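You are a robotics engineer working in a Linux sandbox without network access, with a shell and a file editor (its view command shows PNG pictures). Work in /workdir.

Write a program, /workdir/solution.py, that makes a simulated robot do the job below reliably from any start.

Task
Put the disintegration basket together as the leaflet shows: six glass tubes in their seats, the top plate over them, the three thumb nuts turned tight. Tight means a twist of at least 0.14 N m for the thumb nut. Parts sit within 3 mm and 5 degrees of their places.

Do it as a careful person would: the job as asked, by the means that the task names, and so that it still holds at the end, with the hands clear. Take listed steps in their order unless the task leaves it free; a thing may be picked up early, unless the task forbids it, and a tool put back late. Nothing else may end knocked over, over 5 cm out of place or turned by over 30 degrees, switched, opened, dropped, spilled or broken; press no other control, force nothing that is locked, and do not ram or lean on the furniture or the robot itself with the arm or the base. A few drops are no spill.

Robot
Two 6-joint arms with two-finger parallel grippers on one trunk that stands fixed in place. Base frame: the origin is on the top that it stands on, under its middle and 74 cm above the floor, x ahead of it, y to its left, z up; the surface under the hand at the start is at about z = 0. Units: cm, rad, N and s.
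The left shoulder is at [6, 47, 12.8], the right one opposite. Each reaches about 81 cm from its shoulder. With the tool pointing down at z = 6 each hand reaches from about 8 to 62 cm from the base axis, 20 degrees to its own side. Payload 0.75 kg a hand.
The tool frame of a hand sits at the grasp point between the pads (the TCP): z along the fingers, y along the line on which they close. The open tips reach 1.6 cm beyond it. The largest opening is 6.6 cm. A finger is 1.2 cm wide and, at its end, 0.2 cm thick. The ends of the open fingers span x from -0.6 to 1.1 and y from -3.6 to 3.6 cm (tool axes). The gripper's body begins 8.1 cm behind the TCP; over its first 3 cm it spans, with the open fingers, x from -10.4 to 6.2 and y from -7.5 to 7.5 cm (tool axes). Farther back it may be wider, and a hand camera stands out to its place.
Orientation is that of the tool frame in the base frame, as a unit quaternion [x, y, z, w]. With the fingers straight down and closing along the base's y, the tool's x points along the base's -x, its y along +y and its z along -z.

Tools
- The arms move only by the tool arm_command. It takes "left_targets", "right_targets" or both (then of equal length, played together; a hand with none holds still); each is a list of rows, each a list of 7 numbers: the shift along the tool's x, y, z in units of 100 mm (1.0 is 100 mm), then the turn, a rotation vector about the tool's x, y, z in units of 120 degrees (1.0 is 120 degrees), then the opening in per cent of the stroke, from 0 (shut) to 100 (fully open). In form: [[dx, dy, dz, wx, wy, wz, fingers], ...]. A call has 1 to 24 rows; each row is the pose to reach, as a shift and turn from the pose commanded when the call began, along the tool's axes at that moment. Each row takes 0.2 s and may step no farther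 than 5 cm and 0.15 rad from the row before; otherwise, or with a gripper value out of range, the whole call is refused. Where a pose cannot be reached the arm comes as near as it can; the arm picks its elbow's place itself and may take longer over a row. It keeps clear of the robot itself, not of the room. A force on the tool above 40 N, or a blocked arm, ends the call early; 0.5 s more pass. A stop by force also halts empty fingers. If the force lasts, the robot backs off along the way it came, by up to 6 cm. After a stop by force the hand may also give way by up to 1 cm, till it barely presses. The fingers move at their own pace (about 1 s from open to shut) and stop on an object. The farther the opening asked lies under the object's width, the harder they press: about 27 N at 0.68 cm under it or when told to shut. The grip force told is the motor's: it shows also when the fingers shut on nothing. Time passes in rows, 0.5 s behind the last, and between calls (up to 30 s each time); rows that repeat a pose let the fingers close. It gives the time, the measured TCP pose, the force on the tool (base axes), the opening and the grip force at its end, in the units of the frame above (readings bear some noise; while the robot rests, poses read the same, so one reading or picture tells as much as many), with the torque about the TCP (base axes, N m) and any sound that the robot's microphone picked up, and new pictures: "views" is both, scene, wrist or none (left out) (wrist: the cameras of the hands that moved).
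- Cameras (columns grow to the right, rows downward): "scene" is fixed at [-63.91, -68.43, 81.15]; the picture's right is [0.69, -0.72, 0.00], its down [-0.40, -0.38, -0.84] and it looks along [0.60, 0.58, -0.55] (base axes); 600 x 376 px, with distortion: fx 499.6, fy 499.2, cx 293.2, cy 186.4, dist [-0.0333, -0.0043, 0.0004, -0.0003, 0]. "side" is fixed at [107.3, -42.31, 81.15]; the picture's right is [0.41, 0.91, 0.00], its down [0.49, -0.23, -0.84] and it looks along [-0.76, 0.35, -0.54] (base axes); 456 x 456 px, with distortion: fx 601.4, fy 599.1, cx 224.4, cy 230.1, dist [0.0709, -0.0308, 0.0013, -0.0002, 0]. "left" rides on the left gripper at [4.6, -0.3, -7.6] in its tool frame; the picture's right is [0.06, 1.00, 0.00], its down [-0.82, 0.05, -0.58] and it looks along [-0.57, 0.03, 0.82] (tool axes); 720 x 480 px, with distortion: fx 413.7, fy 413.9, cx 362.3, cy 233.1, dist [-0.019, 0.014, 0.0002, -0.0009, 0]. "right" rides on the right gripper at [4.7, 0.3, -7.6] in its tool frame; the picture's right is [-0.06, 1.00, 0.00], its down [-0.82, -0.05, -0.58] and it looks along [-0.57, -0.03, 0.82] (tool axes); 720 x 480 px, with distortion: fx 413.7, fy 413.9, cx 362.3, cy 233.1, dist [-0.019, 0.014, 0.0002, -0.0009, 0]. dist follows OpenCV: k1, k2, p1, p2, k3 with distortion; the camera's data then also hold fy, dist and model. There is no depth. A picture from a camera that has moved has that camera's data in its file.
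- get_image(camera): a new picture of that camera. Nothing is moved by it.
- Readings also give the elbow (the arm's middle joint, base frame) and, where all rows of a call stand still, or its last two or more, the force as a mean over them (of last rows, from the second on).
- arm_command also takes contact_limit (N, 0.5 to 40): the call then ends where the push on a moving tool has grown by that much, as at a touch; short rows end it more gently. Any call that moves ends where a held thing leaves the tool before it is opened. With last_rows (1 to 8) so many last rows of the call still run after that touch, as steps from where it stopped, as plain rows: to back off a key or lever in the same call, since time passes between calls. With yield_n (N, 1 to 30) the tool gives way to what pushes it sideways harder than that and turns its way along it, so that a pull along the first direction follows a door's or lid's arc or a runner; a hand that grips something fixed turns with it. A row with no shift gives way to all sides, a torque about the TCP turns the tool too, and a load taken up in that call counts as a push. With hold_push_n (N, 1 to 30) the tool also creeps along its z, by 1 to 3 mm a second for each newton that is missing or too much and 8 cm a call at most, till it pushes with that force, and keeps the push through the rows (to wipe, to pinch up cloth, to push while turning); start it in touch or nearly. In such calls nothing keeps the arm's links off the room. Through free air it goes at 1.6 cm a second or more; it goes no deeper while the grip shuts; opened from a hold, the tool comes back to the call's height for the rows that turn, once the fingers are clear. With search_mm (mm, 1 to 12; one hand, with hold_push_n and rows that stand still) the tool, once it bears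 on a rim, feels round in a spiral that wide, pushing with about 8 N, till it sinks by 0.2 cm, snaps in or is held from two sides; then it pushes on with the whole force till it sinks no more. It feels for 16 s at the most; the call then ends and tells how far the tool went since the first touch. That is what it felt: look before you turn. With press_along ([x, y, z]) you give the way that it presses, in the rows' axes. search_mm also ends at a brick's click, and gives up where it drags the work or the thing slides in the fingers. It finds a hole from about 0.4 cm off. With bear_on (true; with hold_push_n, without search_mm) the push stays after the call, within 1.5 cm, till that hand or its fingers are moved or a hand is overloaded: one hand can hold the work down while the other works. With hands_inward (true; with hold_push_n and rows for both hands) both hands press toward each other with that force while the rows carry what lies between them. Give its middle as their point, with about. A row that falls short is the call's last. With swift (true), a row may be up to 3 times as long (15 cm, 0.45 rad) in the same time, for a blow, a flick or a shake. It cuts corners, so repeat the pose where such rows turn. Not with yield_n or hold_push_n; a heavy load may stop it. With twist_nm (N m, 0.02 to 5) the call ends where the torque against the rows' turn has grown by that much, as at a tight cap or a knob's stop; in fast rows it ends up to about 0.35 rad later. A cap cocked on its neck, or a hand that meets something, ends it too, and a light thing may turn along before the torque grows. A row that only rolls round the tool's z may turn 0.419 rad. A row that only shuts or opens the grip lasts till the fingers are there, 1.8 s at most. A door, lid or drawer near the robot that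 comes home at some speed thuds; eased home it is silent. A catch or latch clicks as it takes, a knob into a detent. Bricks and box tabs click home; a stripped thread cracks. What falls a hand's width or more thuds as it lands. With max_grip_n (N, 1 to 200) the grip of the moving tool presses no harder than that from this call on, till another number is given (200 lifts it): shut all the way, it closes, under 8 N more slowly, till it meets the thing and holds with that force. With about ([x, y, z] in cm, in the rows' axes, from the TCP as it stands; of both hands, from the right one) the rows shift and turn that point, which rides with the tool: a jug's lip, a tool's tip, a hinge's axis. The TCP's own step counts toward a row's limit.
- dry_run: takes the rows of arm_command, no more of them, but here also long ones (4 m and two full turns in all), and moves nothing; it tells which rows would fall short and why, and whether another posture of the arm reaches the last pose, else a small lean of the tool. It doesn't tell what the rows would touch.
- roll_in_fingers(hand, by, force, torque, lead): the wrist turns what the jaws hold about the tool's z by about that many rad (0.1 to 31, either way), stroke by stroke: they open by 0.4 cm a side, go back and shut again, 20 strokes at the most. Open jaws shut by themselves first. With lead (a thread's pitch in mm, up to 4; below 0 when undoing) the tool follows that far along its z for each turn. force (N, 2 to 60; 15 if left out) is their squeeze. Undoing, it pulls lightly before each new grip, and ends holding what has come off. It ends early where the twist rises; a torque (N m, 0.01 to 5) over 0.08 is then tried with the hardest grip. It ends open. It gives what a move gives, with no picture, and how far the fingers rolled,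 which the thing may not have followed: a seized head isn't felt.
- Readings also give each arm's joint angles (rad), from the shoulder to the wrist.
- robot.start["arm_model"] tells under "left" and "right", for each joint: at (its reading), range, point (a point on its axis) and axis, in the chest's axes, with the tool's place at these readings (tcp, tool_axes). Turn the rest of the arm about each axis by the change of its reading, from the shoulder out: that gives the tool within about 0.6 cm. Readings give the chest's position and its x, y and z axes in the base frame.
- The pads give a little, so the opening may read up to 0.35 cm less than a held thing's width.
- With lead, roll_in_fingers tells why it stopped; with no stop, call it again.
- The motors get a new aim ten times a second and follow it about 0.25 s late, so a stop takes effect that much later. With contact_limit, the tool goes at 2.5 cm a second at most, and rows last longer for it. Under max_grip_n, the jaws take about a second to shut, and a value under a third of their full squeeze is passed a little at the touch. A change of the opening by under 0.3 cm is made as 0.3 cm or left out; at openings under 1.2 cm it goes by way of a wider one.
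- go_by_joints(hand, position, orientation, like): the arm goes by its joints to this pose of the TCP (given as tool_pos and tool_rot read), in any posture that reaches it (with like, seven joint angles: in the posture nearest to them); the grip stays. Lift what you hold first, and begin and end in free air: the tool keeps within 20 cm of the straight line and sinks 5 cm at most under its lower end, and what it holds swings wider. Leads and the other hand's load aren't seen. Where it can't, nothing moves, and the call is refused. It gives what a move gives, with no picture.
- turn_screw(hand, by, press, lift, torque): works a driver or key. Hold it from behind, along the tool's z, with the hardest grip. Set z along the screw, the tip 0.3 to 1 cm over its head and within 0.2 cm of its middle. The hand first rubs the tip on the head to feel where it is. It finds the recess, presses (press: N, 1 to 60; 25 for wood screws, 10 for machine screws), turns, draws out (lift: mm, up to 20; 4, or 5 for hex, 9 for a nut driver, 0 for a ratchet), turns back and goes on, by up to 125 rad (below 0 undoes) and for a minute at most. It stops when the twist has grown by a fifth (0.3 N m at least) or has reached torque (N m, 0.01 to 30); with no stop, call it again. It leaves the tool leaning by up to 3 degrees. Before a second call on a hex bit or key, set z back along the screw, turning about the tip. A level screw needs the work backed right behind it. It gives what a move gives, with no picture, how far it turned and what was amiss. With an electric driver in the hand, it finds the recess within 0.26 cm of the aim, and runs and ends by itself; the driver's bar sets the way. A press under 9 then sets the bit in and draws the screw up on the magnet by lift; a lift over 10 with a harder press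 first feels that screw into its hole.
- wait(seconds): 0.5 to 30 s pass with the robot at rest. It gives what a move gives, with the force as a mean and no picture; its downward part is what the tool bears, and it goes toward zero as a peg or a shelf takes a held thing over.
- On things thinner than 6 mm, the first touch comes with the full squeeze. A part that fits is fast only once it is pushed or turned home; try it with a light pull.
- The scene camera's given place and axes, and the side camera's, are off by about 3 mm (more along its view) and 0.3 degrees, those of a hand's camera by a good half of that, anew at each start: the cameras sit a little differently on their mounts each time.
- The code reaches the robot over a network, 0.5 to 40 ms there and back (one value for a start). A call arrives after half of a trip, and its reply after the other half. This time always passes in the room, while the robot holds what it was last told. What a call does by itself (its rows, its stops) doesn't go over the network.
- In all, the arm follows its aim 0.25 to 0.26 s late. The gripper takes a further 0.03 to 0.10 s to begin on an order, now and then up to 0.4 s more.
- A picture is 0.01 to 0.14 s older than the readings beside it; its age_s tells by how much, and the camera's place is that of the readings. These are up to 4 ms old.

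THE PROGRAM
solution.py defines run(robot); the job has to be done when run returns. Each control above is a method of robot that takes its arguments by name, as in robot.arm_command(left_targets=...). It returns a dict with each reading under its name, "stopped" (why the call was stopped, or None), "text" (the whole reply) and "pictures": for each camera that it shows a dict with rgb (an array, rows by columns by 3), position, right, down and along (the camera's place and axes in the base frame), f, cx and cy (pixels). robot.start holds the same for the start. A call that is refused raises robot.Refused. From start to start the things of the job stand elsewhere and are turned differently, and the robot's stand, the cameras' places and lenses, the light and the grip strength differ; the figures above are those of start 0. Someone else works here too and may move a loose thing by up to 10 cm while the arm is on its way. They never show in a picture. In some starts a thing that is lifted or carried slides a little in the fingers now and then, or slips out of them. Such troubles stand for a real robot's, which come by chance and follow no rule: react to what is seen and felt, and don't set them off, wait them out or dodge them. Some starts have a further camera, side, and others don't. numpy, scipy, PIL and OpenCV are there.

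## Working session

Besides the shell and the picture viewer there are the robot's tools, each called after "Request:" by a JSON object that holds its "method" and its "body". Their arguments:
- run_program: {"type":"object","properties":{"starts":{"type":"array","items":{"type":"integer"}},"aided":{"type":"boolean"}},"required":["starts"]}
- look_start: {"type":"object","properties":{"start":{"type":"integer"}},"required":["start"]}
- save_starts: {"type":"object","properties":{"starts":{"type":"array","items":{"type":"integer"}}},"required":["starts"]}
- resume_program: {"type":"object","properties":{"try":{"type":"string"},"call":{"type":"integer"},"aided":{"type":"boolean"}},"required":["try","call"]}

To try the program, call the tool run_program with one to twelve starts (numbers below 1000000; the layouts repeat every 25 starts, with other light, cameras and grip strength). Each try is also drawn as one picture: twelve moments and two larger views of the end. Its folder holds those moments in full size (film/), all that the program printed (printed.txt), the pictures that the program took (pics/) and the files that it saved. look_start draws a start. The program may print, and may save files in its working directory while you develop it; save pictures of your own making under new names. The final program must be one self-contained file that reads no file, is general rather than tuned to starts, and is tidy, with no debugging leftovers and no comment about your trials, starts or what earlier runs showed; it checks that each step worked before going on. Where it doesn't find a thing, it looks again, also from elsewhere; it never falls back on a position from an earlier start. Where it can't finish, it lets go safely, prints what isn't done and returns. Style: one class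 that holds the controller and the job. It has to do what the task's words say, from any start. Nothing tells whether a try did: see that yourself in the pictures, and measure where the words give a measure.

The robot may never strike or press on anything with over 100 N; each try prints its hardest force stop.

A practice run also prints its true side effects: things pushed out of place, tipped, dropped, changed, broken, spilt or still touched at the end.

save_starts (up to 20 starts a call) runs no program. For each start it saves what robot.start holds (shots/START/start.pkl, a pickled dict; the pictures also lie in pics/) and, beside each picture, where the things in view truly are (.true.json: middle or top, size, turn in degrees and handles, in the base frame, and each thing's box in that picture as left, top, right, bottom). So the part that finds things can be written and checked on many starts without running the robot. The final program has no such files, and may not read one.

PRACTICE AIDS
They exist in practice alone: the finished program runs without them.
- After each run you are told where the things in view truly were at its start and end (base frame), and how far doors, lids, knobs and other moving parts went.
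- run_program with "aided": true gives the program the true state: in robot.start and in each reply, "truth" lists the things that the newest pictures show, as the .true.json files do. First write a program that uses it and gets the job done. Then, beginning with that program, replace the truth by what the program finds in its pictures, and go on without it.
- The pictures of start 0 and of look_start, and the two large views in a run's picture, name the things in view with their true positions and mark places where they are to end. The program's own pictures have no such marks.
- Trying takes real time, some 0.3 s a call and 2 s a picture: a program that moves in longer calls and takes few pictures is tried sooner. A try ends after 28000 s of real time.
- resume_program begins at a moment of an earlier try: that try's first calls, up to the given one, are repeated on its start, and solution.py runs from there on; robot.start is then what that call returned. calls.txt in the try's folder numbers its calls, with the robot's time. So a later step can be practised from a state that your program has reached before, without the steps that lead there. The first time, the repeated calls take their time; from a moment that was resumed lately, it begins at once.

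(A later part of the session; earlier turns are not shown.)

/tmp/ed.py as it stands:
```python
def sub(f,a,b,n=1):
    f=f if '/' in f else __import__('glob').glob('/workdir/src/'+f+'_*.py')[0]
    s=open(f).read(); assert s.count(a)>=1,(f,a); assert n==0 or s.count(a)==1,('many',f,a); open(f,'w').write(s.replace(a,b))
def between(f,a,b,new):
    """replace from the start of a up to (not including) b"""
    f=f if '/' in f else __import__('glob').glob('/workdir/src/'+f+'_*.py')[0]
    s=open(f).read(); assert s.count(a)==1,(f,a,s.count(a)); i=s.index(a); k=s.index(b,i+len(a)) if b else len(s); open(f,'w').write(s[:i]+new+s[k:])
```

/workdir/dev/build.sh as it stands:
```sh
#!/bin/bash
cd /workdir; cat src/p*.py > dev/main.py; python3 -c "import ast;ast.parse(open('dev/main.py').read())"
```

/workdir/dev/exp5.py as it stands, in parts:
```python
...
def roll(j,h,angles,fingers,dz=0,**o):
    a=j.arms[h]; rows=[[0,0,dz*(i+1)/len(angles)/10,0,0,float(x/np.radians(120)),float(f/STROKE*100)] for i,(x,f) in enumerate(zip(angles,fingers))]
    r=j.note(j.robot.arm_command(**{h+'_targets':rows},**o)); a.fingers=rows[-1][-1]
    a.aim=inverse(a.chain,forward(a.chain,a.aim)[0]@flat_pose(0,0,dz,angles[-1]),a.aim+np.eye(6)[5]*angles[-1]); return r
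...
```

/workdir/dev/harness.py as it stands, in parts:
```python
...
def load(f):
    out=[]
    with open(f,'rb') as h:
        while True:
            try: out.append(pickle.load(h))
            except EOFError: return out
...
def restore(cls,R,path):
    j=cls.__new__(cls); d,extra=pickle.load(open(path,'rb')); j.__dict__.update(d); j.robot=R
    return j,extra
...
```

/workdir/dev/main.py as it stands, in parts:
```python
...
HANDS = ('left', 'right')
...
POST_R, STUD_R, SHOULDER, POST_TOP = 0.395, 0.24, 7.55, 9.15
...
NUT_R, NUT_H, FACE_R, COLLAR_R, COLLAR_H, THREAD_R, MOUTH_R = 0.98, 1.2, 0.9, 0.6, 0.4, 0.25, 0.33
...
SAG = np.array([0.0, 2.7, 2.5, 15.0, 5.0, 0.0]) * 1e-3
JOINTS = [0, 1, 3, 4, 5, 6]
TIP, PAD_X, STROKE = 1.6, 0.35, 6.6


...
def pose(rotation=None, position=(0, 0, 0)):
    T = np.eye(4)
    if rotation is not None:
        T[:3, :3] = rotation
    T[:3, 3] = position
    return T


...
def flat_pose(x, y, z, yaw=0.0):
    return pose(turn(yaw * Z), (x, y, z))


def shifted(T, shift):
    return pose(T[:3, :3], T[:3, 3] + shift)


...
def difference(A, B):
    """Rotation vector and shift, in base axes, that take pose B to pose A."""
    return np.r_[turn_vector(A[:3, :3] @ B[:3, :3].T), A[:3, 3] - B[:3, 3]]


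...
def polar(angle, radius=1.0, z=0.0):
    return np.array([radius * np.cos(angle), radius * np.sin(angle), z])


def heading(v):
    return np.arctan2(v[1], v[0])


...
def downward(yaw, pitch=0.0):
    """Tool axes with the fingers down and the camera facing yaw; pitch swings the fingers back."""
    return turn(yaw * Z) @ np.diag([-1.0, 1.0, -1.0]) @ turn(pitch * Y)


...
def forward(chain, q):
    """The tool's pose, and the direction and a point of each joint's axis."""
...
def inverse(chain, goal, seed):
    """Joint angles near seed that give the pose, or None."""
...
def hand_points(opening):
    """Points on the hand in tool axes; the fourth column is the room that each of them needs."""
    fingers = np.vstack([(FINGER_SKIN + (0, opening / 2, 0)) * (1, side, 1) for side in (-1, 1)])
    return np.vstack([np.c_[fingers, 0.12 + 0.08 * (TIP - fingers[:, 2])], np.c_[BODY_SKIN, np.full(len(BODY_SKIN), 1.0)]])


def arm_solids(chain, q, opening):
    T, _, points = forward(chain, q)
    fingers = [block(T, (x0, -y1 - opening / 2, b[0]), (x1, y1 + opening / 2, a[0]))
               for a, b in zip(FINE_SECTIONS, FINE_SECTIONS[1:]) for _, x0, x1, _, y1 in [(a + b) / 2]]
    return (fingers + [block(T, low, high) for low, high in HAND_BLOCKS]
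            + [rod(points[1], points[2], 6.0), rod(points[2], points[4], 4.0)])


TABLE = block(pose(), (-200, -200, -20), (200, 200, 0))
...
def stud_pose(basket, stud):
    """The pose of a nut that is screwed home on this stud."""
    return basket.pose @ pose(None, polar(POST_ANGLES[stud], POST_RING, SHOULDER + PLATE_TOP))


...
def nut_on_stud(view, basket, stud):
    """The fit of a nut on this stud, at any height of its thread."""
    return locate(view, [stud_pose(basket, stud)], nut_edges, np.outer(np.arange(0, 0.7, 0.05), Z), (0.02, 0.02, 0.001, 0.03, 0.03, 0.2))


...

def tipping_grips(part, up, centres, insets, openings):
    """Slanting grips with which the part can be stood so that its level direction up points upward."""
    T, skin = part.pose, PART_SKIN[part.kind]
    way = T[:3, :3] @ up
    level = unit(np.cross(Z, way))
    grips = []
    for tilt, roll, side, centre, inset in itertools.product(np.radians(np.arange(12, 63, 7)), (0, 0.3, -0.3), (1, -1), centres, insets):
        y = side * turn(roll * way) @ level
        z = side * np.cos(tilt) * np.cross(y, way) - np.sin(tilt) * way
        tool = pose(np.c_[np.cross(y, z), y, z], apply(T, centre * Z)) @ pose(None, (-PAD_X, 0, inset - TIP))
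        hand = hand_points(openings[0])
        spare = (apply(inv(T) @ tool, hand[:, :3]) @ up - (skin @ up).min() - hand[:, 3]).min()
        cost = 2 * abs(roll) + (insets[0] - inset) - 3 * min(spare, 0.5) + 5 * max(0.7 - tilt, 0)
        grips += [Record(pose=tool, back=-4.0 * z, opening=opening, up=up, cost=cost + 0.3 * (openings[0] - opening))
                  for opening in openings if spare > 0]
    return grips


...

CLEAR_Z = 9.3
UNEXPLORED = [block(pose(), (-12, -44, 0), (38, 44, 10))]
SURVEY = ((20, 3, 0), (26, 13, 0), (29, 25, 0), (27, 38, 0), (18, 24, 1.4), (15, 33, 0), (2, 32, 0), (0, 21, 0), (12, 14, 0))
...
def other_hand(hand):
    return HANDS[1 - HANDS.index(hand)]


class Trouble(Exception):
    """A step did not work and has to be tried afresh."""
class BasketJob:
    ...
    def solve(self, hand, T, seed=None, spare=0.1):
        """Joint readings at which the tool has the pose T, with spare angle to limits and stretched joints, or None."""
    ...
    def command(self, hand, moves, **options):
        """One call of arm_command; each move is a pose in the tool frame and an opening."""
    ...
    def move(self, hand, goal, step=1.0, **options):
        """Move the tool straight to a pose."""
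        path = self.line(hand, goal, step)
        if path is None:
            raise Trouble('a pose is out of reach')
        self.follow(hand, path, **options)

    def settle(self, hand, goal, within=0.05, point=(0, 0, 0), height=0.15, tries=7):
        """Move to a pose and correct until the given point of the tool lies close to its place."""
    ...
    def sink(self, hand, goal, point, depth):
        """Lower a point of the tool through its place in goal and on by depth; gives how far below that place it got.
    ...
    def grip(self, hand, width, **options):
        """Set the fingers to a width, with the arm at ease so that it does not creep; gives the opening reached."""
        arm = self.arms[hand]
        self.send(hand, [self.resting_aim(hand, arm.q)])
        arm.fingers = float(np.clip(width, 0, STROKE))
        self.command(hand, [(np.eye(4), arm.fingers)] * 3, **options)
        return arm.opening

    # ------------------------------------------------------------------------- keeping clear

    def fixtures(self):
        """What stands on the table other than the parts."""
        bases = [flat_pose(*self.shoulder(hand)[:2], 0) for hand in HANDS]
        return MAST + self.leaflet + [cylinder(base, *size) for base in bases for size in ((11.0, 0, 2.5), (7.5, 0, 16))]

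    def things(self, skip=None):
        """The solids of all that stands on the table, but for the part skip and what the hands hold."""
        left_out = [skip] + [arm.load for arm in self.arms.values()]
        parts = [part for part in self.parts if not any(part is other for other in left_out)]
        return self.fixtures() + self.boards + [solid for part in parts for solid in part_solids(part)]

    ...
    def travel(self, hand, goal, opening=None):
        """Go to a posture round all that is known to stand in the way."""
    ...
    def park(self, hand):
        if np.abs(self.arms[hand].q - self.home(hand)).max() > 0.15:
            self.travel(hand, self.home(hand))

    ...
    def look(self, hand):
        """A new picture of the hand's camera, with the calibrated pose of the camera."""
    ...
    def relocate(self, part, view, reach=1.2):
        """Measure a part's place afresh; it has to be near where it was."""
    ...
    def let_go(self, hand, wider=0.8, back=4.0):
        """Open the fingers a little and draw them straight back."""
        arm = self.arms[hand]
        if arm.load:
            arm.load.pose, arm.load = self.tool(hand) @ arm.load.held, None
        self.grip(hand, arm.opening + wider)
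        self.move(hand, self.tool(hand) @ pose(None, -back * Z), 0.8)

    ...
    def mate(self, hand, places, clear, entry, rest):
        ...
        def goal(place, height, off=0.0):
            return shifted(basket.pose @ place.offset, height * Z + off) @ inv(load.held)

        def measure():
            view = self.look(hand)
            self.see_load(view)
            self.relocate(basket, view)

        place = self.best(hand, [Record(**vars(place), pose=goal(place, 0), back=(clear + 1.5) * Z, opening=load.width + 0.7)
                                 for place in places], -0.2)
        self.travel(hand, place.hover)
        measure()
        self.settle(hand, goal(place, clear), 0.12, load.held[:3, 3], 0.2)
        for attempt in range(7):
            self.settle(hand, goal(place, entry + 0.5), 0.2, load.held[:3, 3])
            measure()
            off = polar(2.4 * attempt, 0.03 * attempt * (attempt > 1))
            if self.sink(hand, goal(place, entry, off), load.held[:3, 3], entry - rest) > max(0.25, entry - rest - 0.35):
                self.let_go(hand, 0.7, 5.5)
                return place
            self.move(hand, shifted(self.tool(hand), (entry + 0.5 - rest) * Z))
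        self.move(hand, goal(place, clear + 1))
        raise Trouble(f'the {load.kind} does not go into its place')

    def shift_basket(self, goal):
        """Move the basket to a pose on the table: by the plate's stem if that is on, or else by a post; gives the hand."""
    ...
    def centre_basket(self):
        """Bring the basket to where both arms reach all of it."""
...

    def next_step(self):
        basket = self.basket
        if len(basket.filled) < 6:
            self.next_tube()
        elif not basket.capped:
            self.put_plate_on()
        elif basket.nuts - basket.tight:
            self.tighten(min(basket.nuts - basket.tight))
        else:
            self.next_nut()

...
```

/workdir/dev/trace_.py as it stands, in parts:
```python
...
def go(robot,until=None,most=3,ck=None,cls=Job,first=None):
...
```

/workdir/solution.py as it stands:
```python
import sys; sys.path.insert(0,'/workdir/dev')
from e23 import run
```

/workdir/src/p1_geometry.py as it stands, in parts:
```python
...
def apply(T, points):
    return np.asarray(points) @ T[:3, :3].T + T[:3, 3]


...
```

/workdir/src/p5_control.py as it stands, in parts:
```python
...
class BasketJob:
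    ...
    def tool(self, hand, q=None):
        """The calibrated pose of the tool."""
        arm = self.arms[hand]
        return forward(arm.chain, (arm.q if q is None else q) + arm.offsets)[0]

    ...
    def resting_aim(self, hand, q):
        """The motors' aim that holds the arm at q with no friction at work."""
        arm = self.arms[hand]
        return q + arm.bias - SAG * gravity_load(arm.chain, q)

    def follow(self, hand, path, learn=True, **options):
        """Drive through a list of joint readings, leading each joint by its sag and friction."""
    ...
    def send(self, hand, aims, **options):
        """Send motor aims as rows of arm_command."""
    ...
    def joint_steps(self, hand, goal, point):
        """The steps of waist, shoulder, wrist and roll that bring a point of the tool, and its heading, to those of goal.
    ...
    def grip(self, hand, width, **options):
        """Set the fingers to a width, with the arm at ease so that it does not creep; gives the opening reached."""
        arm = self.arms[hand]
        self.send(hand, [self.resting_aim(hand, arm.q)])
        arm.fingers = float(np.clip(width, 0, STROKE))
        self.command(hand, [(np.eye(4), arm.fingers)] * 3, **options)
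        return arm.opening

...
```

```bash
cd /workdir && cat dev/ed.py && cp -r src bak/src_ctx5 && cat > /tmp/ed1.py <<'EOF'
import sys; sys.path.insert(0,'/workdir/dev')
from ed import *
between('p5','''        arm = self.arms[hand]
        for attempt in range(8):
            steps, ways = self.joint_steps(hand, goal, point)''','''    def grip(self''','''        arm = self.arms[hand]
        eased = False
        for attempt in range(14):
            steps, ways = self.joint_steps(hand, goal, point)
            if norm(ways[0] + ways[4]) > 0.04 + 0.02 * eased + 0.005 * attempt or abs(steps[5] - steps[0]) > 0.008:
                self.follow(hand, [arm.q + steps * (1, 0, 0, 0, 1, 1)])
                eased = False
            elif eased:
                break
            else:
                self.send(hand, [np.where(SHOULDER_JOINT, arm.aim, self.resting_aim(hand, arm.q))] * 2)
                eased = True
        level, angle = apply(goal, point)[2], arm.q[1] + steps[1]
        for down in np.arange(0.3, depth + 0.5, 0.25):
            lower = np.where(SHOULDER_JOINT, angle - down * steps[1] / ways[1, 2], arm.q)
            self.send(hand, [np.where(SHOULDER_JOINT, self.resting_aim(hand, lower) + DEAD_BAND, arm.aim)] * 2)
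            sunk = level - apply(self.tool(hand), point)[2]
            if sunk > depth - 0.1 or down - sunk > 0.45:
                break
        return sunk

''')
EOF
python /tmp/ed1.py; sed -n '/def sink/,/def grip/p' src/p5*.py; sed -n '/^def fit_model/,/^def edge_field/p' src/p3*.py; ls runs | tail -12
```

```text
def sub(f,a,b,n=1):
    f=f if '/' in f else __import__('glob').glob('/workdir/src/'+f+'_*.py')[0]
    s=open(f).read(); assert s.count(a)>=1,(f,a); assert n==0 or s.count(a)==1,('many',f,a); open(f,'w').write(s.replace(a,b))
def between(f,a,b,new):
    """replace from the start of a up to (not including) b"""
    f=f if '/' in f else __import__('glob').glob('/workdir/src/'+f+'_*.py')[0]
    s=open(f).read(); assert s.count(a)==1,(f,a,s.count(a)); i=s.index(a); k=s.index(b,i+len(a)) if b else len(s); open(f,'w').write(s[:i]+new+s[k:])
    def sink(self, hand, goal, point, depth):
        """Lower a point of the tool through its place in goal and on by depth; gives how far below that place it got.

        The point is lined up first. Then the shoulder alone moves, since each joint that moves adds scatter.
        """
        arm = self.arms[hand]
        eased = False
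        for attempt in range(14):
            steps, ways = self.joint_steps(hand, goal, point)
            if norm(ways[0] + ways[4]) > 0.04 + 0.02 * eased + 0.005 * attempt or abs(steps[5] - steps[0]) > 0.008:
                self.follow(hand, [arm.q + steps * (1, 0, 0, 0, 1, 1)])
                eased = False
            elif eased:
                break
            else:
                self.send(hand, [np.where(SHOULDER_JOINT, arm.aim, self.resting_aim(hand, arm.q))] * 2)
                eased = True
        level, angle = apply(goal, point)[2], arm.q[1] + steps[1]
        for down in np.arange(0.3, depth + 0.5, 0.25):
            lower = np.where(SHOULDER_JOINT, angle - down * steps[1] / ways[1, 2], arm.q)
            self.send(hand, [np.where(SHOULDER_JOINT, self.resting_aim(hand, lower) + DEAD_BAND, arm.aim)] * 2)
            sunk = level - apply(self.tool(hand), point)[2]
            if sunk > depth - 0.1 or down - sunk > 0.45:
                break
        return sunk

    def grip(self, hand, width, **options):
def fit_model(views, T, model, reaches=(6, 4, 3, 2, 2), slack=FREE):
    """Fit an edge model to the views, starting at pose T.

    slack is how far the pose may plausibly lie from T: turns about and shifts along its own axes.
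    """
    start, prior = T, np.diag(1.0 / np.asarray(slack, float) ** 2)
    result = Record(pose=T, score=0.0, count=0, groups={}, information=prior)
    for reach in reaches:
        rows = []
        for view in views:
            M, E, pixels, normals = visible_edges(prepared(view), T, model)
            if len(E):
                offset, found = search_edges(view, pixels, normals, E[:, 9], reach)
                slopes = [((to_pixels(view, apply(M @ nudge(d), E[:, :3])) - pixels) * normals).sum(1) / 1e-4
                          for d in np.eye(6) * 1e-4]
                rows.append(np.c_[np.array(slopes).T, offset, found, E[:, 9:]])
        if not rows:
            return result
        rows = np.vstack(rows)
        J, offset, found, by_colour, group = rows[:, :6], rows[:, 6], rows[:, 7] > 0, np.abs(rows[:, 8]) > 1, rows[:, 9]
        moved = difference(inv(start) @ T, np.eye(4))
        step = np.zeros(6)
        for _ in range(6):
            weight = found / (1 + ((offset - J @ step) / (0.35 * reach)) ** 2) ** 2
            information = J.T @ (J * weight[:, None])
            step = np.linalg.solve(information + prior, J.T @ (weight * offset) - prior @ moved)
        T = T @ nudge(step)
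        good = found & (np.abs(offset - J @ step) < 1.0 + 0.5 * by_colour)
        result = Record(pose=T, score=good.mean(), count=len(good), information=information,
                        groups={int(g): good[group == g].mean() for g in np.unique(group)})
    return result


def edge_field(image, seen, floor):
018_start4
019_start18
019_start3
020_start13
020_start18
020_start19
020_start3
021_start18
022_start18
023_start18
024_start13
024_start18
```

```bash
cd /workdir && cat /tmp/fork.py; ls runs/020_start3 runs/020_start19 | head -60; tail -12 runs/020_start3/trace.txt
```

```text
import sys; sys.path.insert(0,'/workdir/dev')
from main import *
from harness import *
np.set_printoptions(precision=2,suppress=True,linewidth=200)
j,_=restore(BasketJob,None,DATA[4]+'/ck_cal.pkl'); j.unexplored=[]; j.leaflet=leaflet_solids(flat_pose(29.5,0,0)); j.boards=[block(pose(),(8,10,0),(27,36,2)),block(pose(),(8,-36,0),(27,-10,.8))]
for a in j.arms.values(): a.offsets*=0
L,R=j.arms['left'],j.arms['right']
for c in ((19,1),(14,2),(23,0)):
 for ks in ((0,),(1,2)):
  res=[]
  for tilt in (52,58,64):
   for k in ks:
    for hd in range(-150,10,10):
      for dn in (-20,0,20):
        nd=np.radians(hd+dn+(0,30,-30)[k]); F=flat_pose(*c,0,nd-np.pi/2); P=shifted(F,SHOULDER*Z)
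        B=Record(kind='basket',pose=F,filled=set(),capped=True,nuts={1,2},tight={1,2}); j.parts=[]
        t=np.radians(tilt); Rr=downward(np.radians(hd),-t)
        T=pose(Rr,apply(stud_pose(B,k),.95*Z))@pose(None,(-PAD_X,0,-1.15)) if k else pose(Rr,apply(P,3*Z))@pose(None,(-PAD_X,0,-.8))
        q=j.solve('left',T)
        if q is None: continue
        R.q=j.home('right'); so=j.obstacles('left')
        rm=j.room('left',[q],j.skin('left',3.4),so)
        if rm<.3: continue
        L.q=q; L.opening=2.2 if k else 1.5; so=j.obstacles('right'); n=apply(P,polar(POST_ANGLES[0],POST_RING,PLATE_TOP+.5+TIP))
        qs=[j.solve('right',pose(downward(nd+r),n)) for r in np.linspace(-.8,.8,9)]
        if any(x is None for x in qs) or abs(qs[0][5]-qs[-1][5])>2: continue
        rr=j.room('right',qs,j.skin('right',2.7),so)
        res.append((min(rr,rm),tilt,k,hd,dn,round(rm,2),round(rr,2),q[2:6],round(np.degrees(nd)),round(qs[4][5],2)))
  print(c,ks,len(res))
  for r in sorted(res,key=lambda r:-r[0])[:7]: print('  ',*r[1:])
runs/020_start19:
calls.txt
ck_142.pkl
ck_186.pkl
ck_210.pkl
ck_243.pkl
ck_276.pkl
ck_305.pkl
ck_333.pkl
ck_363.pkl
ck_76.pkl
ck_94.pkl
film
film.png
log.pkl
pics
printed.txt
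solution.py
trace.txt
views.pkl

runs/020_start3:
calls.txt
ck_113.pkl
ck_137.pkl
ck_160.pkl
ck_185.pkl
ck_209.pkl
ck_277.pkl
ck_300.pkl
ck_327.pkl
ck_349.pkl
ck_76.pkl
ck_91.pkl
film
film.png
log.pkl
pics
printed.txt
solution.py
trace.txt
views.pkl
[329 428s]  take nut z [ 0.  0. -1.] o 3.4 c -2.2
[331 429s]   see nut [ 19.47 -34.64   1.07] d [ 0.    0.03 -0.03 -0.01] 1.00/52 err [0.17 0.06 0.27] t0
[337 434s]   grip right 0.00 -> 1.86 [ 19.65 -34.55   3.01]
[339 437s]   held nut [0.09 0.02 2.11] [ 0. -0. -1.] 0.70 err [0.19 0.06 0.1 ] t1
[339 437s]  mate
[341 441s]   held nut [0.08 0.01 2.11] [-0.  0. -1.] 0.60 err [ 0.05  0.07 -0.06] t0
[341 441s]   see basket [18.05 -1.5  -0.1 ] d [-0.84  0.05  0.03  0.02] 0.84/76 err [ 0.05  0.1  -0.13] t0
[344 443s]   held nut [0.09 0.01 2.11] [-0.  0. -1.] 0.55 err [ 0.1   0.05 -0.1 ] t0
[344 443s]   see basket [18.09 -1.5  -0.1 ] d [ 0.03  0.04 -0.01  0.  ] 0.85/61 err [ 0.09  0.09 -0.12] t0
[346 446s]   press lag [-0.09  0.18  0.15] F [ 2.   4.3 12.6]
[348 448s]   grip right 2.54 -> 2.53 [18.6  -5.16 10.67]
[349 450s] STEP 11 [0, 1, 2, 3, 4, 5] True {1} set() cpu 35
```

```bash
cd /workdir && time python /tmp/fork.py
```

```text
(19, 1) (0,) 26
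   64 0 -50 0 1.38 -0.02 [ 2.2  -1.92  0.63  2.32] -50 2.11
   64 0 -50 20 1.38 -0.18 [ 2.2  -1.92  0.63  2.32] -30 1.75
   58 0 -50 0 1.81 -0.82 [ 2.15 -1.67  0.54  2.06] -50 2.11
   58 0 -40 0 1.05 -0.82 [ 2.07 -1.48  0.72  2.02] -40 1.93
   58 0 -30 0 1.03 -0.82 [ 1.96 -1.33  0.89  2.01] -30 1.75
   58 0 -20 0 0.38 -0.82 [ 1.84 -1.21  1.06  2.01] -20 1.58
   58 0 -140 -20 0.94 -1.02 [ 1.68  1.1   1.25 -2.03] -160 -2.12
(19, 1) (1, 2) 37
   64 1 -50 0 3.18 2.48 [ 2.37 -2.01  0.68  2.46] -20 1.58
   64 1 -50 -20 4.23 2.33 [ 2.36 -2.06  0.66  2.48] -40 1.93
   64 1 -100 20 4.35 2.09 [ 2.3   1.85  0.75 -2.38] -50 2.11
   64 1 -40 -20 2.02 2.33 [ 2.28 -1.75  0.81  2.35] -30 1.75
   64 1 -50 20 1.89 2.08 [ 2.35 -1.95  0.71  2.43] 0 1.23
   64 2 -110 -20 3.78 1.51 [ 2.22  1.63  0.89 -2.31] -160 -2.12
   58 2 -130 0 1.48 1.42 [ 1.95  1.2   1.12 -2.13] -160 -2.12
(14, 2) (0,) 8
   52 0 -60 20 0.5 -2.11 [ 2.19 -1.44  0.41  1.77] -40 2.04
   52 0 -50 20 0.34 -2.11 [ 2.13 -1.32  0.6   1.81] -30 1.86
   52 0 -140 -20 7.14 -2.89 [ 1.82  1.04  1.12 -1.95] -160 -2.01
   58 0 -140 -20 5.27 -2.89 [ 1.85  1.16  1.16 -2.06] -160 -2.01
   64 0 -140 -20 3.5 -2.89 [ 1.87  1.26  1.21 -2.16] -160 -2.01
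   52 0 -150 -20 5.81 -3.07 [ 1.7   0.97  1.27 -2.  ] -170 -1.83
   58 0 -150 -20 3.85 -3.07 [ 1.71  1.07  1.32 -2.08] -170 -1.83
(14, 2) (1, 2) 38
   64 1 -60 0 3.09 2.48 [ 2.47 -2.17  0.64  2.56] -30 1.86
   64 1 -60 20 2.45 2.08 [ 2.46 -2.1   0.66  2.52] -10 1.5
   64 1 -50 -20 1.57 2.33 [ 2.39 -1.87  0.76  2.42] -40 2.04
   58 1 -60 0 3.02 1.42 [ 2.42 -1.95  0.5   2.32] -30 1.86
   58 1 -50 -20 1.59 1.28 [ 2.35 -1.69  0.66  2.22] -40 2.04
   58 1 -60 20 2.35 1.05 [ 2.41 -1.89  0.54  2.29] -10 1.5
   58 1 -50 0 1.01 1.42 [ 2.34 -1.65  0.69  2.21] -20 1.68
(23, 0) (0,) 36
   64 0 -50 0 4.26 -0.02 [ 2.15 -2.02  0.54  2.35] -50 2.02
   64 0 -40 0 3.15 -0.02 [ 2.07 -1.74  0.71  2.21] -40 1.85
   64 0 -30 0 2.49 -0.02 [ 1.96 -1.53  0.87  2.14] -30 1.67
   64 0 -20 0 0.72 -0.09 [ 1.84 -1.38  1.04  2.1 ] -20 1.49
   64 0 -20 -20 0.72 -0.17 [ 1.84 -1.38  1.04  2.1 ] -40 1.85
   64 0 -30 -20 2.49 -0.17 [ 1.96 -1.53  0.87  2.14] -50 2.02
   64 0 -50 20 4.26 -0.18 [ 2.15 -2.02  0.54  2.35] -30 1.67
(23, 0) (1, 2) 40
   58 1 -100 20 1.37 0.94 [ 2.13  1.55  0.7  -2.11] -50 2.02
   58 1 -80 0 3.9 0.94 [ 2.26  2.15  0.36 -2.38] -50 2.02
   64 1 -100 20 0.88 0.94 [ 2.17  1.74  0.79 -2.3 ] -50 2.02
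   58 1 -90 20 3.11 0.54 [ 2.23  1.81  0.52 -2.2 ] -40 1.85
   58 1 -50 -20 6.76 0.54 [ 2.26 -1.96  0.44  2.27] -40 1.85
   64 1 -90 20 2.66 0.54 [ 2.28  2.04  0.63 -2.44] -40 1.85
   58 1 -40 -20 4.54 0.18 [ 2.19 -1.65  0.63  2.14] -30 1.67
real	0m4.673s
user	0m4.635s
sys	0m0.112s
```

```bash
cd /workdir && cat > /tmp/ed2.py <<'EOF'
import sys; sys.path.insert(0,'/workdir/dev')
from ed import *
sub('p1','JOINTS = [0, 1, 3, 4, 5, 6]\n','JOINTS = [0, 1, 3, 4, 5, 6]\nSHOULDER_JOINT = np.arange(6) == 1\n')
sub('p5','''    # ------------------------------------------------------------------------- keeping clear
''','''    def roll(self, hand, angle, width, step=0.4, **options):
        """Set the fingers to a width, then turn the tool about its own z by the last joint alone."""
        arm = self.arms[hand]
        turns = np.linspace(0, angle, int(np.ceil(abs(angle) / step)) + 1)
        arm.aim = inverse(arm.chain, forward(arm.chain, arm.aim)[0] @ flat_pose(0, 0, 0, angle), arm.aim + np.eye(6)[5] * angle)
        arm.fingers = width
        self.command(hand, [(flat_pose(0, 0, 0, part), width) for part in turns], **options)

    # ------------------------------------------------------------------------- keeping clear
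''')
between('p7','''        for attempt in range(7):
            self.settle(hand, goal(place, entry + 0.5)''','''        self.move(hand, goal(place, clear + 1))''','''        for attempt in range(14):
            self.settle(hand, goal(place, entry + 0.5), 0.2, load.held[:3, 3])
            measure()
            off = polar(2.4 * attempt, 0.05 * np.sqrt(max(attempt - 2, 0)))
            if self.sink(hand, goal(place, entry, off), load.held[:3, 3], entry - rest) > max(0.25, entry - rest - 0.35):
                measure()
                miss = difference(self.tool(hand) @ load.held, goal(place, rest) @ load.held)
                if norm(miss[:2]) < 0.12 and norm(miss[3:5]) < 0.2 and miss[5] < 0.4:
                    self.let_go(hand, 0.7, 5.5)
                    return place
            self.move(hand, shifted(self.tool(hand), (goal(place, entry + 0.5) - self.tool(hand))[2, 3] * Z))
''')
sub('p8','''    def next_step(self):''','''    def fork_plan(self, stud, place):
        """The roomiest way to work on this nut with the basket standing at place, or None.

        One hand turns the nut. The basket would spin along, so the other hand makes a fork round a second stud.
        """
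        basket, plans = Record(pose=place), []
        nut = stud_pose(basket, stud)[:3, 3]
        solids = [TABLE] + self.things(self.basket)
        for hand in HANDS:
            helper = other_hand(hand)
            rolls = [self.solve(hand, over_nut(basket, stud, roll)) for roll in np.linspace(-SWING, SWING, 5)]
            if any(q is None for q in rolls) or abs(rolls[0][5] - rolls[-1][5]) > np.pi:
                continue
            for second, tilt, aside in itertools.product({0, 1, 2} - {stud}, (1.12, 1.0), (0, 0.35, -0.35)):
                post = stud_pose(basket, second)[:3, 3]
                fork = pose(downward(heading(nut - post) + aside, -tilt), post + 0.95 * Z) @ pose(None, (-PAD_X, 0, -1.15))
                way = [self.solve(helper, fork @ pose(None, -back * Z)) for back in (0, 2, 4)]
                if any(q is None for q in way) or (room := self.room(helper, way, hand_points(3.4), solids)) < 0.3:
                    continue
                beside_it = arm_solids(self.arms[helper].chain, way[0] + self.arms[helper].offsets, 2.2)
                room = min(room, self.room(hand, rolls, hand_points(2.8), solids + beside_it), 10 * (way[0][4] - 0.35))
                plans.append(Record(hand=hand, second=second, place=place, pose=fork, hover=way[-1], room=room,
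                                    merit=min(room, 2.0) - abs(aside)))
        return max((plan for plan in plans if plan.room > 0), key=lambda plan: plan.merit, default=None)

    def centre_on_nut(self, hand, stud, lift=0.0):
        """Measure the basket, and bring the open fingers round the nut, ready for a stroke; gives the nut's height."""
        basket, view = self.basket, self.look(hand)
        self.relocate(basket, view)
        fit = nut_on_stud(view, basket, stud)
        if fit.score < 0.4:
            raise Trouble('a nut is not on its stud')
        self.settle(hand, shifted(over_nut(basket, stud, SWING), lift * Z), 0.12, (0, 0, TIP), 0.12)
        self.send(hand, [self.resting_aim(hand, self.arms[hand].q)])
        return (fit.pose - stud_pose(basket, stud))[2, 3]

    def tighten(self, stud):
        """Screw a nut down and twist it tight, while the other hand keeps the basket from spinning."""
        basket = self.basket
        plan = self.fork_plan(stud, basket.pose)
        if plan is None or plan.room < 0.8:
            plans = [(plan, yaw) for yaw in np.radians(np.arange(-170, 171, 10))
                     if (plan := self.fork_plan(stud, basket.pose @ flat_pose(0, 0, 0, yaw)))]
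            if not plans:
                return self.centre_basket()
            self.shift_basket(max(plans, key=lambda pair: pair[0].merit - 0.2 * abs(pair[1]))[0].place)
            plan = self.fork_plan(stud, basket.pose)
            if plan is None:
                raise Trouble('there is no room for both hands')
        hand, helper = plan.hand, other_hand(plan.hand)
        self.park(hand)
        self.travel(helper, plan.hover, 3.4)
        self.settle(helper, plan.pose @ pose(None, -3 * Z), 0.15, (0, 0, TIP))
        self.settle(helper, plan.pose, 0.1, (0, 0, TIP), 0.1)
        self.grip(helper, 2 * (NUT_R if plan.second in basket.nuts else STUD_R) + 0.25)
        self.travel(hand, self.solve(hand, shifted(over_nut(basket, stud, SWING), 3.5 * Z)), 2.8)
        self.centre_on_nut(hand, stud, 1.8)
        self.screw(hand, stud)
        basket.tight.add(stud)
        self.let_go(hand, 1.0, 5.0)
        self.relocate(basket, self.look(hand))
        self.park(hand)
        self.let_go(helper, 1.2)
        self.park(helper)

    def screw(self, hand, stud):
        pass

    def next_step(self):''')
sub('p4z','''def tipping_grips''','''def over_nut(basket, stud, roll):
    """The tool's pose with the fingers round the nut on this stud, turned by roll from the middle of a stroke."""
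    nut = stud_pose(basket, stud)[:3, 3]
    return pose(downward(heading(nut - basket.pose[:3, 3]) + roll), nut + (0.5 + TIP) * Z)


def tipping_grips''')
sub('p5','CLEAR_Z = 9.3\n','CLEAR_Z, SWING = 9.3, 0.8\n')
EOF
python /tmp/ed2.py && cat dev/e20.py dev/use.sh && cat > dev/e24.py <<'EOF'
from trace_ import *
def run(robot): go(robot,until=lambda s:len(s.basket.nuts)>0,most=2)
EOF
dev/use.sh e24 && python -c "
import sys; sys.path.insert(0,'dev')
from main import *; from harness import *
j,_=restore(BasketJob,None,'runs/020_start3/ck_349.pkl')
import time; t=time.time()
a=j.arms['right']; print(a.chain.axes[5], a.chain.tool[:3,2])
for y in range(-170,171,10):
    p=j.fork_plan(1,j.basket.pose@flat_pose(0,0,0,np.radians(y)))
    if p: print(y,p.hand,p.second,round(p.room,2),round(p.merit,2),p.hover.round(2))
print(time.time()-t)
"
```

```text
from trace_ import *
def run(robot): go(robot,until=lambda j:j.basket.nuts,most=1)
#!/bin/bash
cd /workdir; dev/build.sh; printf "import sys; sys.path.insert(0,'/workdir/dev')\nfrom $1 import run\n" > solution.py
[-0.01059958 -0.01289949 -0.99986062] [-0.00982251 -0.01292076 -0.99986828]
-120 left 2 0.94 0.94 [ 0.77  0.2   2.01  1.16  1.17 -2.06]
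-110 left 2 0.5 0.15 [ 0.74  0.17  2.18  1.4   1.1  -2.21]
-100 right 0 0.68 0.68 [ 0.79  0.53  1.46  1.01  1.56 -2.05]
-90 right 0 0.63 0.63 [ 0.75  0.45  1.69  1.19  1.44 -2.14]
-80 right 0 0.99 0.99 [ 0.76  0.33  1.9   1.3   1.27 -2.17]
40 right 2 2.3 1.65 [ 1.58  0.02  2.38 -1.87  0.69  2.38]
50 right 2 0.29 0.29 [ 1.45 -0.08  2.38 -1.86  0.38  2.18]
60 right 2 1.27 1.27 [ 1.59 -0.02  2.31 -1.54  0.61  2.06]
70 right 2 0.56 0.21 [ 1.51 -0.08  2.38 -1.8   0.42  2.15]
80 left 0 1.26 0.91 [ 1.76 -0.    2.42 -1.73  0.82  2.37]
90 left 0 0.92 0.57 [ 1.58 -0.13  2.45 -1.76  0.49  2.16]
100 left 0 2.5 2.0 [ 1.71 -0.02  2.45 -1.78  0.79  2.39]
110 left 0 1.43 1.08 [ 1.77  0.06  2.34 -1.57  0.94  2.33]
120 left 0 2.34 1.65 [ 1.66 -0.03  2.45 -1.83  0.76  2.4 ]
130 left 0 2.11 1.65 [ 0.86 -0.01  2.43  1.81  0.78 -2.31]
0.653188943862915
```

```bash
cd /workdir && cat > /tmp/ed3.py <<'EOF'
import sys; sys.path.insert(0,'/workdir/dev')
from ed import *
sub('p8','(1.12, 1.0), (0, 0.35, -0.35)):','(1.12, 1.0), np.linspace(-0.36, 0.36, 7)):')
sub('p8','10 * (way[0][4] - 0.35))','10 * min(q[4] - 0.35 for q in way))')
EOF
python /tmp/ed3.py; dev/use.sh e24
```

```text
(no output)
```

Request:
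{"method": "run_program", "body": {"starts": [13,18,0,10,6,22], "aided": true}}

```text
start 13: the program ran to its end; ended at 703 s after 585 calls; force stops 0; side effects: db plate is still touched; picture: runs/025_start13/film.png
truly, at the start (base frame, cm): basket frame middle [19.7, -2.7, 4.6], turned -165.0 degrees; basket tube middle [3.2, 31.0, 3.9], turned -141.0 degrees; basket tube middle [10.7, 12.5, 3.9], turned 58.0 degrees; basket tube middle [18.6, 17.8, 4.7], turned 126.0 degrees; basket tube middle [18.6, 29.3, 4.7], turned -90.0 degrees; basket tube middle [20.6, 34.4, 3.9], turned -120.0 degrees; basket tube middle [21.3, 13.3, 3.9], turned -164.0 degrees; basket top plate middle [10.9, -18.8, 3.2], turned 177.0 degrees; thumb nut middle [8.2, -33.8, 1.4], turned -69.0 degrees; thumb nut middle [17.8, -35.2, 1.4], turned 57.0 degrees; thumb nut middle [14.4, -26.8, 1.4], turned -134.0 degrees; basket leaflet middle [41.6, -3.2, 13.3], turned -96.0 degrees; basket tube holder middle [15.0, 23.5, 1.0], turned -90.0 degrees; top plate holder middle [14.0, -26.4, 0.4], turned -89.0 degrees
truly, at the end (base frame, cm): basket frame middle [17.8, -0.4, 4.6], turned -166.0 degrees; basket tube middle [18.6, 2.4, 4.3], turned -53.0 degrees; basket tube middle [15.8, 1.7, 4.3], turned -1.0 degrees; basket tube middle [19.8, -2.5, 4.3], turned 81.0 degrees; basket tube middle [17.0, -3.1, 4.3], turned -36.0 degrees; basket tube middle [15.0, -1.0, 4.3], turned -149.0 degrees; basket tube middle [20.6, 0.3, 4.3], turned 166.0 degrees; basket top plate middle [17.8, -0.3, 9.9], turned -166.0 degrees; thumb nut middle [8.2, -33.8, 1.4], turned -69.0 degrees; thumb nut middle [17.8, -35.2, 1.4], turned 57.0 degrees; thumb nut middle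 [14.4, -26.8, 1.4], turned -134.0 degrees; basket leaflet middle [41.6, -3.2, 13.3], turned -96.0 degrees; basket tube holder middle [15.0, 23.6, 1.0], turned -90.0 degrees; top plate holder middle [14.0, -26.4, 0.4], turned -89.0 degrees
Looking again: the basket is not where it was
Looking again: the basket is not where it was
END (6, False, set(), set()) troubles 3 calls 585 sim 703 real 719 cpu 38

start 18: the program ran to its end; ended at 707 s after 596 calls; force stops 0; side effects: db plate is still touched; picture: runs/025_start18/film.png
truly, at the start (base frame, cm): basket frame middle [20.6, -0.5, 4.6], turned -14.0 degrees; basket tube middle [13.4, 34.4, 3.9], turned 34.0 degrees; basket tube middle [20.2, 24.0, 4.7], turned -152.0 degrees; basket tube middle [16.6, 15.2, 4.7], turned -173.0 degrees; basket tube middle [29.9, 21.3, 1.2], turned -90.0 degrees; basket tube middle [8.2, 24.9, 1.3], turned -86.0 degrees; basket tube middle [23.8, 13.0, 3.9], turned -53.0 degrees; basket top plate middle [23.0, -19.0, 3.2], turned 58.0 degrees; thumb nut middle [10.1, -31.0, 0.6], turned -5.0 degrees; thumb nut middle [21.6, -36.5, 0.6], turned 63.0 degrees; thumb nut middle [23.8, -30.4, 1.4], turned -140.0 degrees; basket leaflet middle [43.0, 6.1, 13.3], turned -92.0 degrees; basket tube holder middle [20.0, 23.5, 1.0], turned -90.0 degrees; top plate holder middle [21.2, -24.7, 0.4], turned -88.0 degrees
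truly, at the end (base frame, cm): basket frame middle [20.2, -0.4, 4.6], turned -15.0 degrees; basket tube middle [18.2, -2.4, 4.3], turned 49.0 degrees; basket tube middle [21.0, -3.1, 4.3], turned -78.0 degrees; basket tube middle [17.4, 0.3, 4.3], turned 141.0 degrees; basket tube middle [19.5, 2.5, 4.3], turned -5.0 degrees; basket tube middle [23.0, -1.1, 4.3], turned -157.0 degrees; basket tube middle [22.3, 1.7, 4.3], turned -86.0 degrees; basket top plate middle [20.2, -0.3, 9.9], turned 105.0 degrees; thumb nut middle [10.1, -31.0, 0.6], turned -5.0 degrees; thumb nut middle [21.6, -36.5, 0.6], turned 63.0 degrees; thumb nut middle [23.8, -30.4, 1.4], turned -140.0 degrees; basket leaflet middle [43.0, 6.1, 13.3], turned -92.0 degrees; basket tube holder middle [20.0, 23.5, 1.0], turned -90.0 degrees; top plate holder middle [21.2, -24.7, 0.4], turned -88.0 degrees
Looking again: there is no room for the hand
Looking again: the basket is not where it was
END (6, False, set(), set()) troubles 3 calls 596 sim 707 real 730 cpu 43

start 0: the program ran to its end; ended at 521 s after 433 calls; force stops 0; side effects: none; picture: runs/025_start0/film.png
truly, at the start (base frame, cm): basket frame middle [18.9, 6.1, 4.6], turned 51.0 degrees; basket tube middle [10.4, 35.1, 3.9], turned -117.0 degrees; basket tube middle [17.6, 31.0, 4.7], turned 21.0 degrees; basket tube middle [19.8, 24.6, 4.7], turned -4.0 degrees; basket tube middle [23.9, 25.4, 4.7], turned -173.0 degrees; basket tube middle [16.6, 14.1, 1.8], turned 180.0 degrees; basket tube middle [14.8, 23.9, 4.7], turned 28.0 degrees; basket top plate middle [24.5, -13.9, 3.2], turned 163.0 degrees; thumb nut middle [8.4, -31.9, 0.6], turned 158.0 degrees; thumb nut middle [22.5, -31.0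, 1.0], turned 174.0 degrees; thumb nut middle [15.5, -21.3, 1.4], turned -13.0 degrees; basket leaflet middle [49.1, -0.2, 13.3], turned -101.0 degrees; top plate holder middle [20.0, -20.5, 0.4], turned -90.0 degrees; basket tube holder middle [20.0, 28.5, 1.0], turned -90.0 degrees
truly, at the end (base frame, cm): basket frame middle [18.1, 2.3, 4.6], turned 53.0 degrees; basket tube middle [10.4, 35.1, 3.9], turned -117.0 degrees; basket tube middle [19.3, -0.3, 4.3], turned -77.0 degrees; basket tube middle [20.9, 2.0, 4.3], turned -43.0 degrees; basket tube middle [16.4, 0.0, 4.3], turned -179.0 degrees; basket tube middle [15.2, 2.6, 4.3], turned -89.0 degrees; basket tube middle [19.8, 4.7, 4.3], turned 65.0 degrees; basket top plate middle [24.5, -13.9, 3.2], turned 163.0 degrees; thumb nut middle [8.4, -31.9, 0.6], turned 158.0 degrees; thumb nut middle [22.5, -31.0, 1.0], turned 174.0 degrees; thumb nut middle [15.5, -21.3, 1.4], turned -13.0 degrees; basket tube holder middle [20.0, 28.5, 1.0], turned -90.0 degrees; top plate holder middle [20.0, -20.5, 0.4], turned -90.0 degrees
Looking again: a tube was not found
Looking again: a tube was not found
END (5, False, set(), set()) troubles 3 calls 433 sim 521 real 536 cpu 43

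start 10: the program ran to its end; ended at 611 s after 484 calls; force stops 0; side effects: db plate is still touched; picture: runs/025_start10/film.png
truly, at the start (base frame, cm): basket frame middle [24.9, -6.5, 4.6], turned -12.0 degrees; basket tube middle [8.1, 31.9, 3.9], turned -178.0 degrees; basket tube middle [15.7, 8.1, 3.9], turned 142.0 degrees; basket tube middle [28.9, 32.1, 1.3], turned -9.0 degrees; basket tube middle [23.6, 25.1, 4.7], turned -93.0 degrees; basket tube middle [21.9, 17.3, 4.7], turned -85.0 degrees; basket tube middle [25.2, 8.3, 3.9], turned -36.0 degrees; basket top plate middle [24.5, -19.4, 3.1], turned -103.0 degrees; thumb nut middle [18.4, -37.7, 1.0], turned -154.0 degrees; thumb nut middle [18.7, -41.2, 0.6], turned -6.0 degrees; thumb nut middle [35.3, -36.0, 0.6], turned -137.0 degrees; basket leaflet middle [44.0, -10.9, 13.3], turned -95.0 degrees; basket tube holder middle [19.7, 19.5, 1.0], turned -93.0 degrees; top plate holder middle [19.4, -25.7, 0.4], turned -68.0 degrees
truly, at the end (base frame, cm): basket frame middle [18.2, -1.1, 4.6], turned -11.0 degrees; basket tube middle [16.4, -3.3, 4.3], turned -124.0 degrees; basket tube middle [15.4, -0.5, 4.3], turned 116.0 degrees; basket tube middle [17.3, 1.6, 4.3], turned 32.0 degrees; basket tube middle [19.2, -3.8, 4.3], turned -29.0 degrees; basket tube middle [21.1, -1.6, 4.3], turned -126.0 degrees; basket tube middle [20.1, 1.1, 4.3], turned -77.0 degrees; basket top plate middle [18.2, -1.0, 10.0], turned -131.0 degrees; thumb nut middle [18.4, -37.7, 1.0], turned -154.0 degrees; thumb nut middle [18.7, -41.2, 0.6], turned -6.0 degrees; thumb nut middle [35.3, -36.0, 0.6], turned -137.0 degrees; basket tube holder middle [19.7, 19.5, 1.0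], turned -93.0 degrees; basket leaflet middle [44.0, -10.9, 13.3], turned -95.0 degrees; top plate holder middle [19.4, -25.7, 0.4], turned -68.0 degrees
Looking again: the tube is not where it was
Looking again: the basket is not where it was
END (6, False, set(), set()) troubles 3 calls 484 sim 611 real 607 cpu 42

start 6: the program ran to its end; ended at 694 s after 560 calls; force stops 0; side effects: db plate is still touched; picture: runs/025_start6/film.png
truly, at the start (base frame, cm): basket frame middle [15.1, 5.2, 4.6], turned -17.0 degrees; basket tube middle [4.3, 26.8, 3.9], turned -127.0 degrees; basket tube middle [3.4, 17.7, 1.2], turned 90.0 degrees; basket tube middle [13.1, 18.0, 4.7], turned -93.0 degrees; basket tube middle [18.1, 36.4, 1.2], turned -4.0 degrees; basket tube middle [17.2, 22.4, 4.7], turned -117.0 degrees; basket tube middle [18.7, 17.7, 4.7], turned -93.0 degrees; basket top plate middle [13.8, -18.8, 3.2], turned -60.0 degrees; thumb nut middle [5.3, -30.6, 0.6], turned -127.0 degrees; thumb nut middle [14.9, -36.4, 0.6], turned 82.0 degrees; thumb nut middle [19.4, -32.6, 1.4], turned -87.0 degrees; basket leaflet middle [43.8, 1.8, 13.3], turned -108.0 degrees; top plate holder middle [15.0, -25.5, 0.4], turned -90.0 degrees; basket tube holder middle [15.4, 23.7, 1.0], turned -93.0 degrees
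truly, at the end (base frame, cm): basket frame middle [17.8, 1.9, 4.6], turned -19.0 degrees; basket tube middle [20.6, 0.9, 4.3], turned -132.0 degrees; basket tube middle [17.3, 4.7, 4.3], turned 174.0 degrees; basket tube middle [15.1, 2.8, 4.3], turned -126.0 degrees; basket tube middle [15.6, 0.0, 4.3], turned -43.0 degrees; basket tube middle [18.4, -1.0, 4.3], turned -45.0 degrees; basket tube middle [20.0, 3.8, 4.3], turned -128.0 degrees; basket top plate middle [17.9, 1.9, 10.0], turned -19.0 degrees; thumb nut middle [5.3, -30.6, 0.6], turned -127.0 degrees; thumb nut middle [14.9, -36.4, 0.6], turned 82.0 degrees; thumb nut middle [19.4, -32.6, 1.4], turned -87.0 degrees; basket tube holder middle [15.4, 23.7, 1.0], turned -93.0 degrees; basket leaflet middle [43.8, 1.8, 13.3], turned -108.0 degrees; top plate holder middle [15.0, -25.5, 0.4], turned -90.0 degrees
Looking again: the basket is not where it was
Looking again: the basket is not where it was
END (6, False, set(), set()) troubles 3 calls 560 sim 694 real 712 cpu 43

start 22: the program ran to its end; ended at 676 s after 569 calls; force stops 0; side effects: db tube4 is still touched; picture: runs/025_start22/film.png
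truly, at the start (base frame, cm): basket frame middle [14.4, 8.4, 4.6], turned -113.0 degrees; basket tube middle [9.5, 32.3, 3.9], turned -92.0 degrees; basket tube middle [18.5, 30.6, 4.7], turned -171.0 degrees; basket tube middle [14.6, 17.6, 3.9], turned 169.0 degrees; basket tube middle [23.6, 34.3, 4.7], turned -90.0 degrees; basket tube middle [8.8, 27.4, 1.2], turned -88.0 degrees; basket tube middle [31.5, 27.1, 1.2], turned 91.0 degrees; basket top plate middle [12.6, -16.4, 3.0], turned -147.0 degrees; thumb nut middle [6.5, -29.5, 0.6], turned -106.0 degrees; thumb nut middle [24.4, -18.5, 1.4], turned -140.0 degrees; thumb nut middle [24.0, -24.0, 1.4], turned -90.0 degrees; basket leaflet middle [46.4, -6.6, 13.3], turned -92.0 degrees; top plate holder middle [20.0, -20.5, 0.4], turned -90.0 degrees; basket tube holder middle [20.0, 28.5, 1.0], turned -90.0 degrees; label tape roll middle [64.0, 54.0, 1.0], turned -90.0 degrees
truly, at the end (base frame, cm): basket frame middle [17.9, 1.5, 4.6], turned -112.0 degrees; basket tube middle [19.6, -0.7, 4.3], turned -143.0 degrees; basket tube middle [16.1, 3.8, 4.3], turned 91.0 degrees; basket tube middle [20.7, 1.9, 4.3], turned 145.0 degrees; basket tube middle [16.8, -1.2, 4.3], turned -82.0 degrees; basket tube middle [5.7, 25.4, 7.0], turned -145.0 degrees; basket tube middle [15.0, 1.2, 4.3], turned -8.0 degrees; basket top plate middle [12.6, -16.4, 3.0], turned -147.0 degrees; thumb nut middle [6.5, -29.5, 0.6], turned -106.0 degrees; thumb nut middle [24.4, -18.5, 1.4], turned -140.0 degrees; thumb nut middle [24.0, -24.0, 1.4], turned -90.0 degrees; basket tube holder middle [20.0, 28.5, 1.0], turned -90.0 degrees; top plate holder middle [20.0, -20.5, 0.4], turned -90.0 degrees; basket leaflet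 middle [46.4, -6.6, 13.3], turned -92.0 degrees
Looking again: there is no room for the hand
Looking again: there is no room for the hand
END (5, False, set(), set()) troubles 3 calls 569 sim 676 real 669 cpu 43
```

```bash
cd /workdir; for s in 13 18 0 10 6 22; do echo "== $s"; grep -h "TROUBLE" runs/025_start$s/trace.txt | cut -c1-200; grep -h -E "SUNK| mate" runs/025_start$s/trace.txt | awk '{ if ($3=="mate") printf "| "; else printf "%s ", $4 }' | sed 's#/[0-9.]*##g'; echo; done
```

```text
== 13
[377 428s] TROUBLE the basket is not where it was ['put_plate_on:1789', 'mate:1664', 'measure:1652', 'relocate:1519']
[479 564s] TROUBLE the basket is not where it was ['put_plate_on:1789', 'mate:1664', 'measure:1652', 'relocate:1519']
[585 703s] TROUBLE the basket is not where it was ['put_plate_on:1789', 'mate:1664', 'measure:1652', 'relocate:1519']
| -0.02 0.07 0.71 | 0.69 | 0.72 | 0.71 | 0.76 | 0.69 | 1.52 | -0.02 1.46 | 0.16 1.50 
== 18
[192 225s] TROUBLE there is no room for the hand ['next_tube:1775', 'insert_tube:1732', 'mate:1654', 'best:1561']
[512 592s] TROUBLE the basket is not where it was ['put_plate_on:1789', 'mate:1664', 'measure:1652', 'relocate:1519']
[596 707s] TROUBLE the basket is not where it was ['put_plate_on:1789', 'mate:1664', 'measure:1652', 'relocate:1519']
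| 0.74 | -0.07 0.69 | 0.76 | | 0.08 0.08 0.02 -0.05 0.68 | -0.03 -0.04 0.65 | 0.77 | 0.09 1.53 | 1.55 
== 0
[334 387s] TROUBLE a tube was not found ['next_tube:1779']
[384 453s] TROUBLE a tube was not found ['next_tube:1779']
[433 521s] TROUBLE a tube was not found ['next_tube:1779']
| -0.01 0.65 | 0.75 | 0.70 | 0.77 | -0.05 -0.04 -0.09 -0.03 0.70 
== 10
[248 307s] TROUBLE the tube is not where it was ['next_tube:1777', 'stand_tube:1756', 'take:1583', 'reach_for:1569', 'relocate:1519']
[394 494s] TROUBLE the basket is not where it was ['put_plate_on:1789', 'mate:1664', 'measure:1652', 'relocate:1519']
[484 611s] TROUBLE the basket is not where it was ['put_plate_on:1789', 'mate:1664', 'measure:1652', 'relocate:1519']
| 0.66 | 0.72 | 0.69 | 0.76 | 0.75 | 0.76 | 1.55 | 1.52 
== 6
[369 436s] TROUBLE the basket is not where it was ['put_plate_on:1789', 'mate:1664', 'measure:1652', 'relocate:1519']
[468 567s] TROUBLE the basket is not where it was ['put_plate_on:1789', 'mate:1664', 'measure:1652', 'relocate:1519']
[560 694s] TROUBLE the basket is not where it was ['put_plate_on:1789', 'mate:1664', 'measure:1652', 'relocate:1519']
| 0.74 | 0.74 | 0.05 0.77 | 0.73 | 0.71 | 0.75 | 0.07 1.55 | -0.01 1.58 | 1.45 
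== 22
[425 486s] TROUBLE there is no room for the hand ['next_tube:1775', 'insert_tube:1732', 'mate:1654', 'best:1561']
[499 582s] TROUBLE there is no room for the hand ['next_tube:1775', 'insert_tube:1732', 'mate:1654', 'best:1561']
[569 676s] TROUBLE there is no room for the hand ['next_tube:1775', 'insert_tube:1732', 'mate:1654', 'best:1561']
| 0.04 0.67 | -0.03 -0.05 0.76 | 0.72 | 0.01 -0.03 0.77 | -0.07 -0.07 -0.04 0.72 | | | 
```

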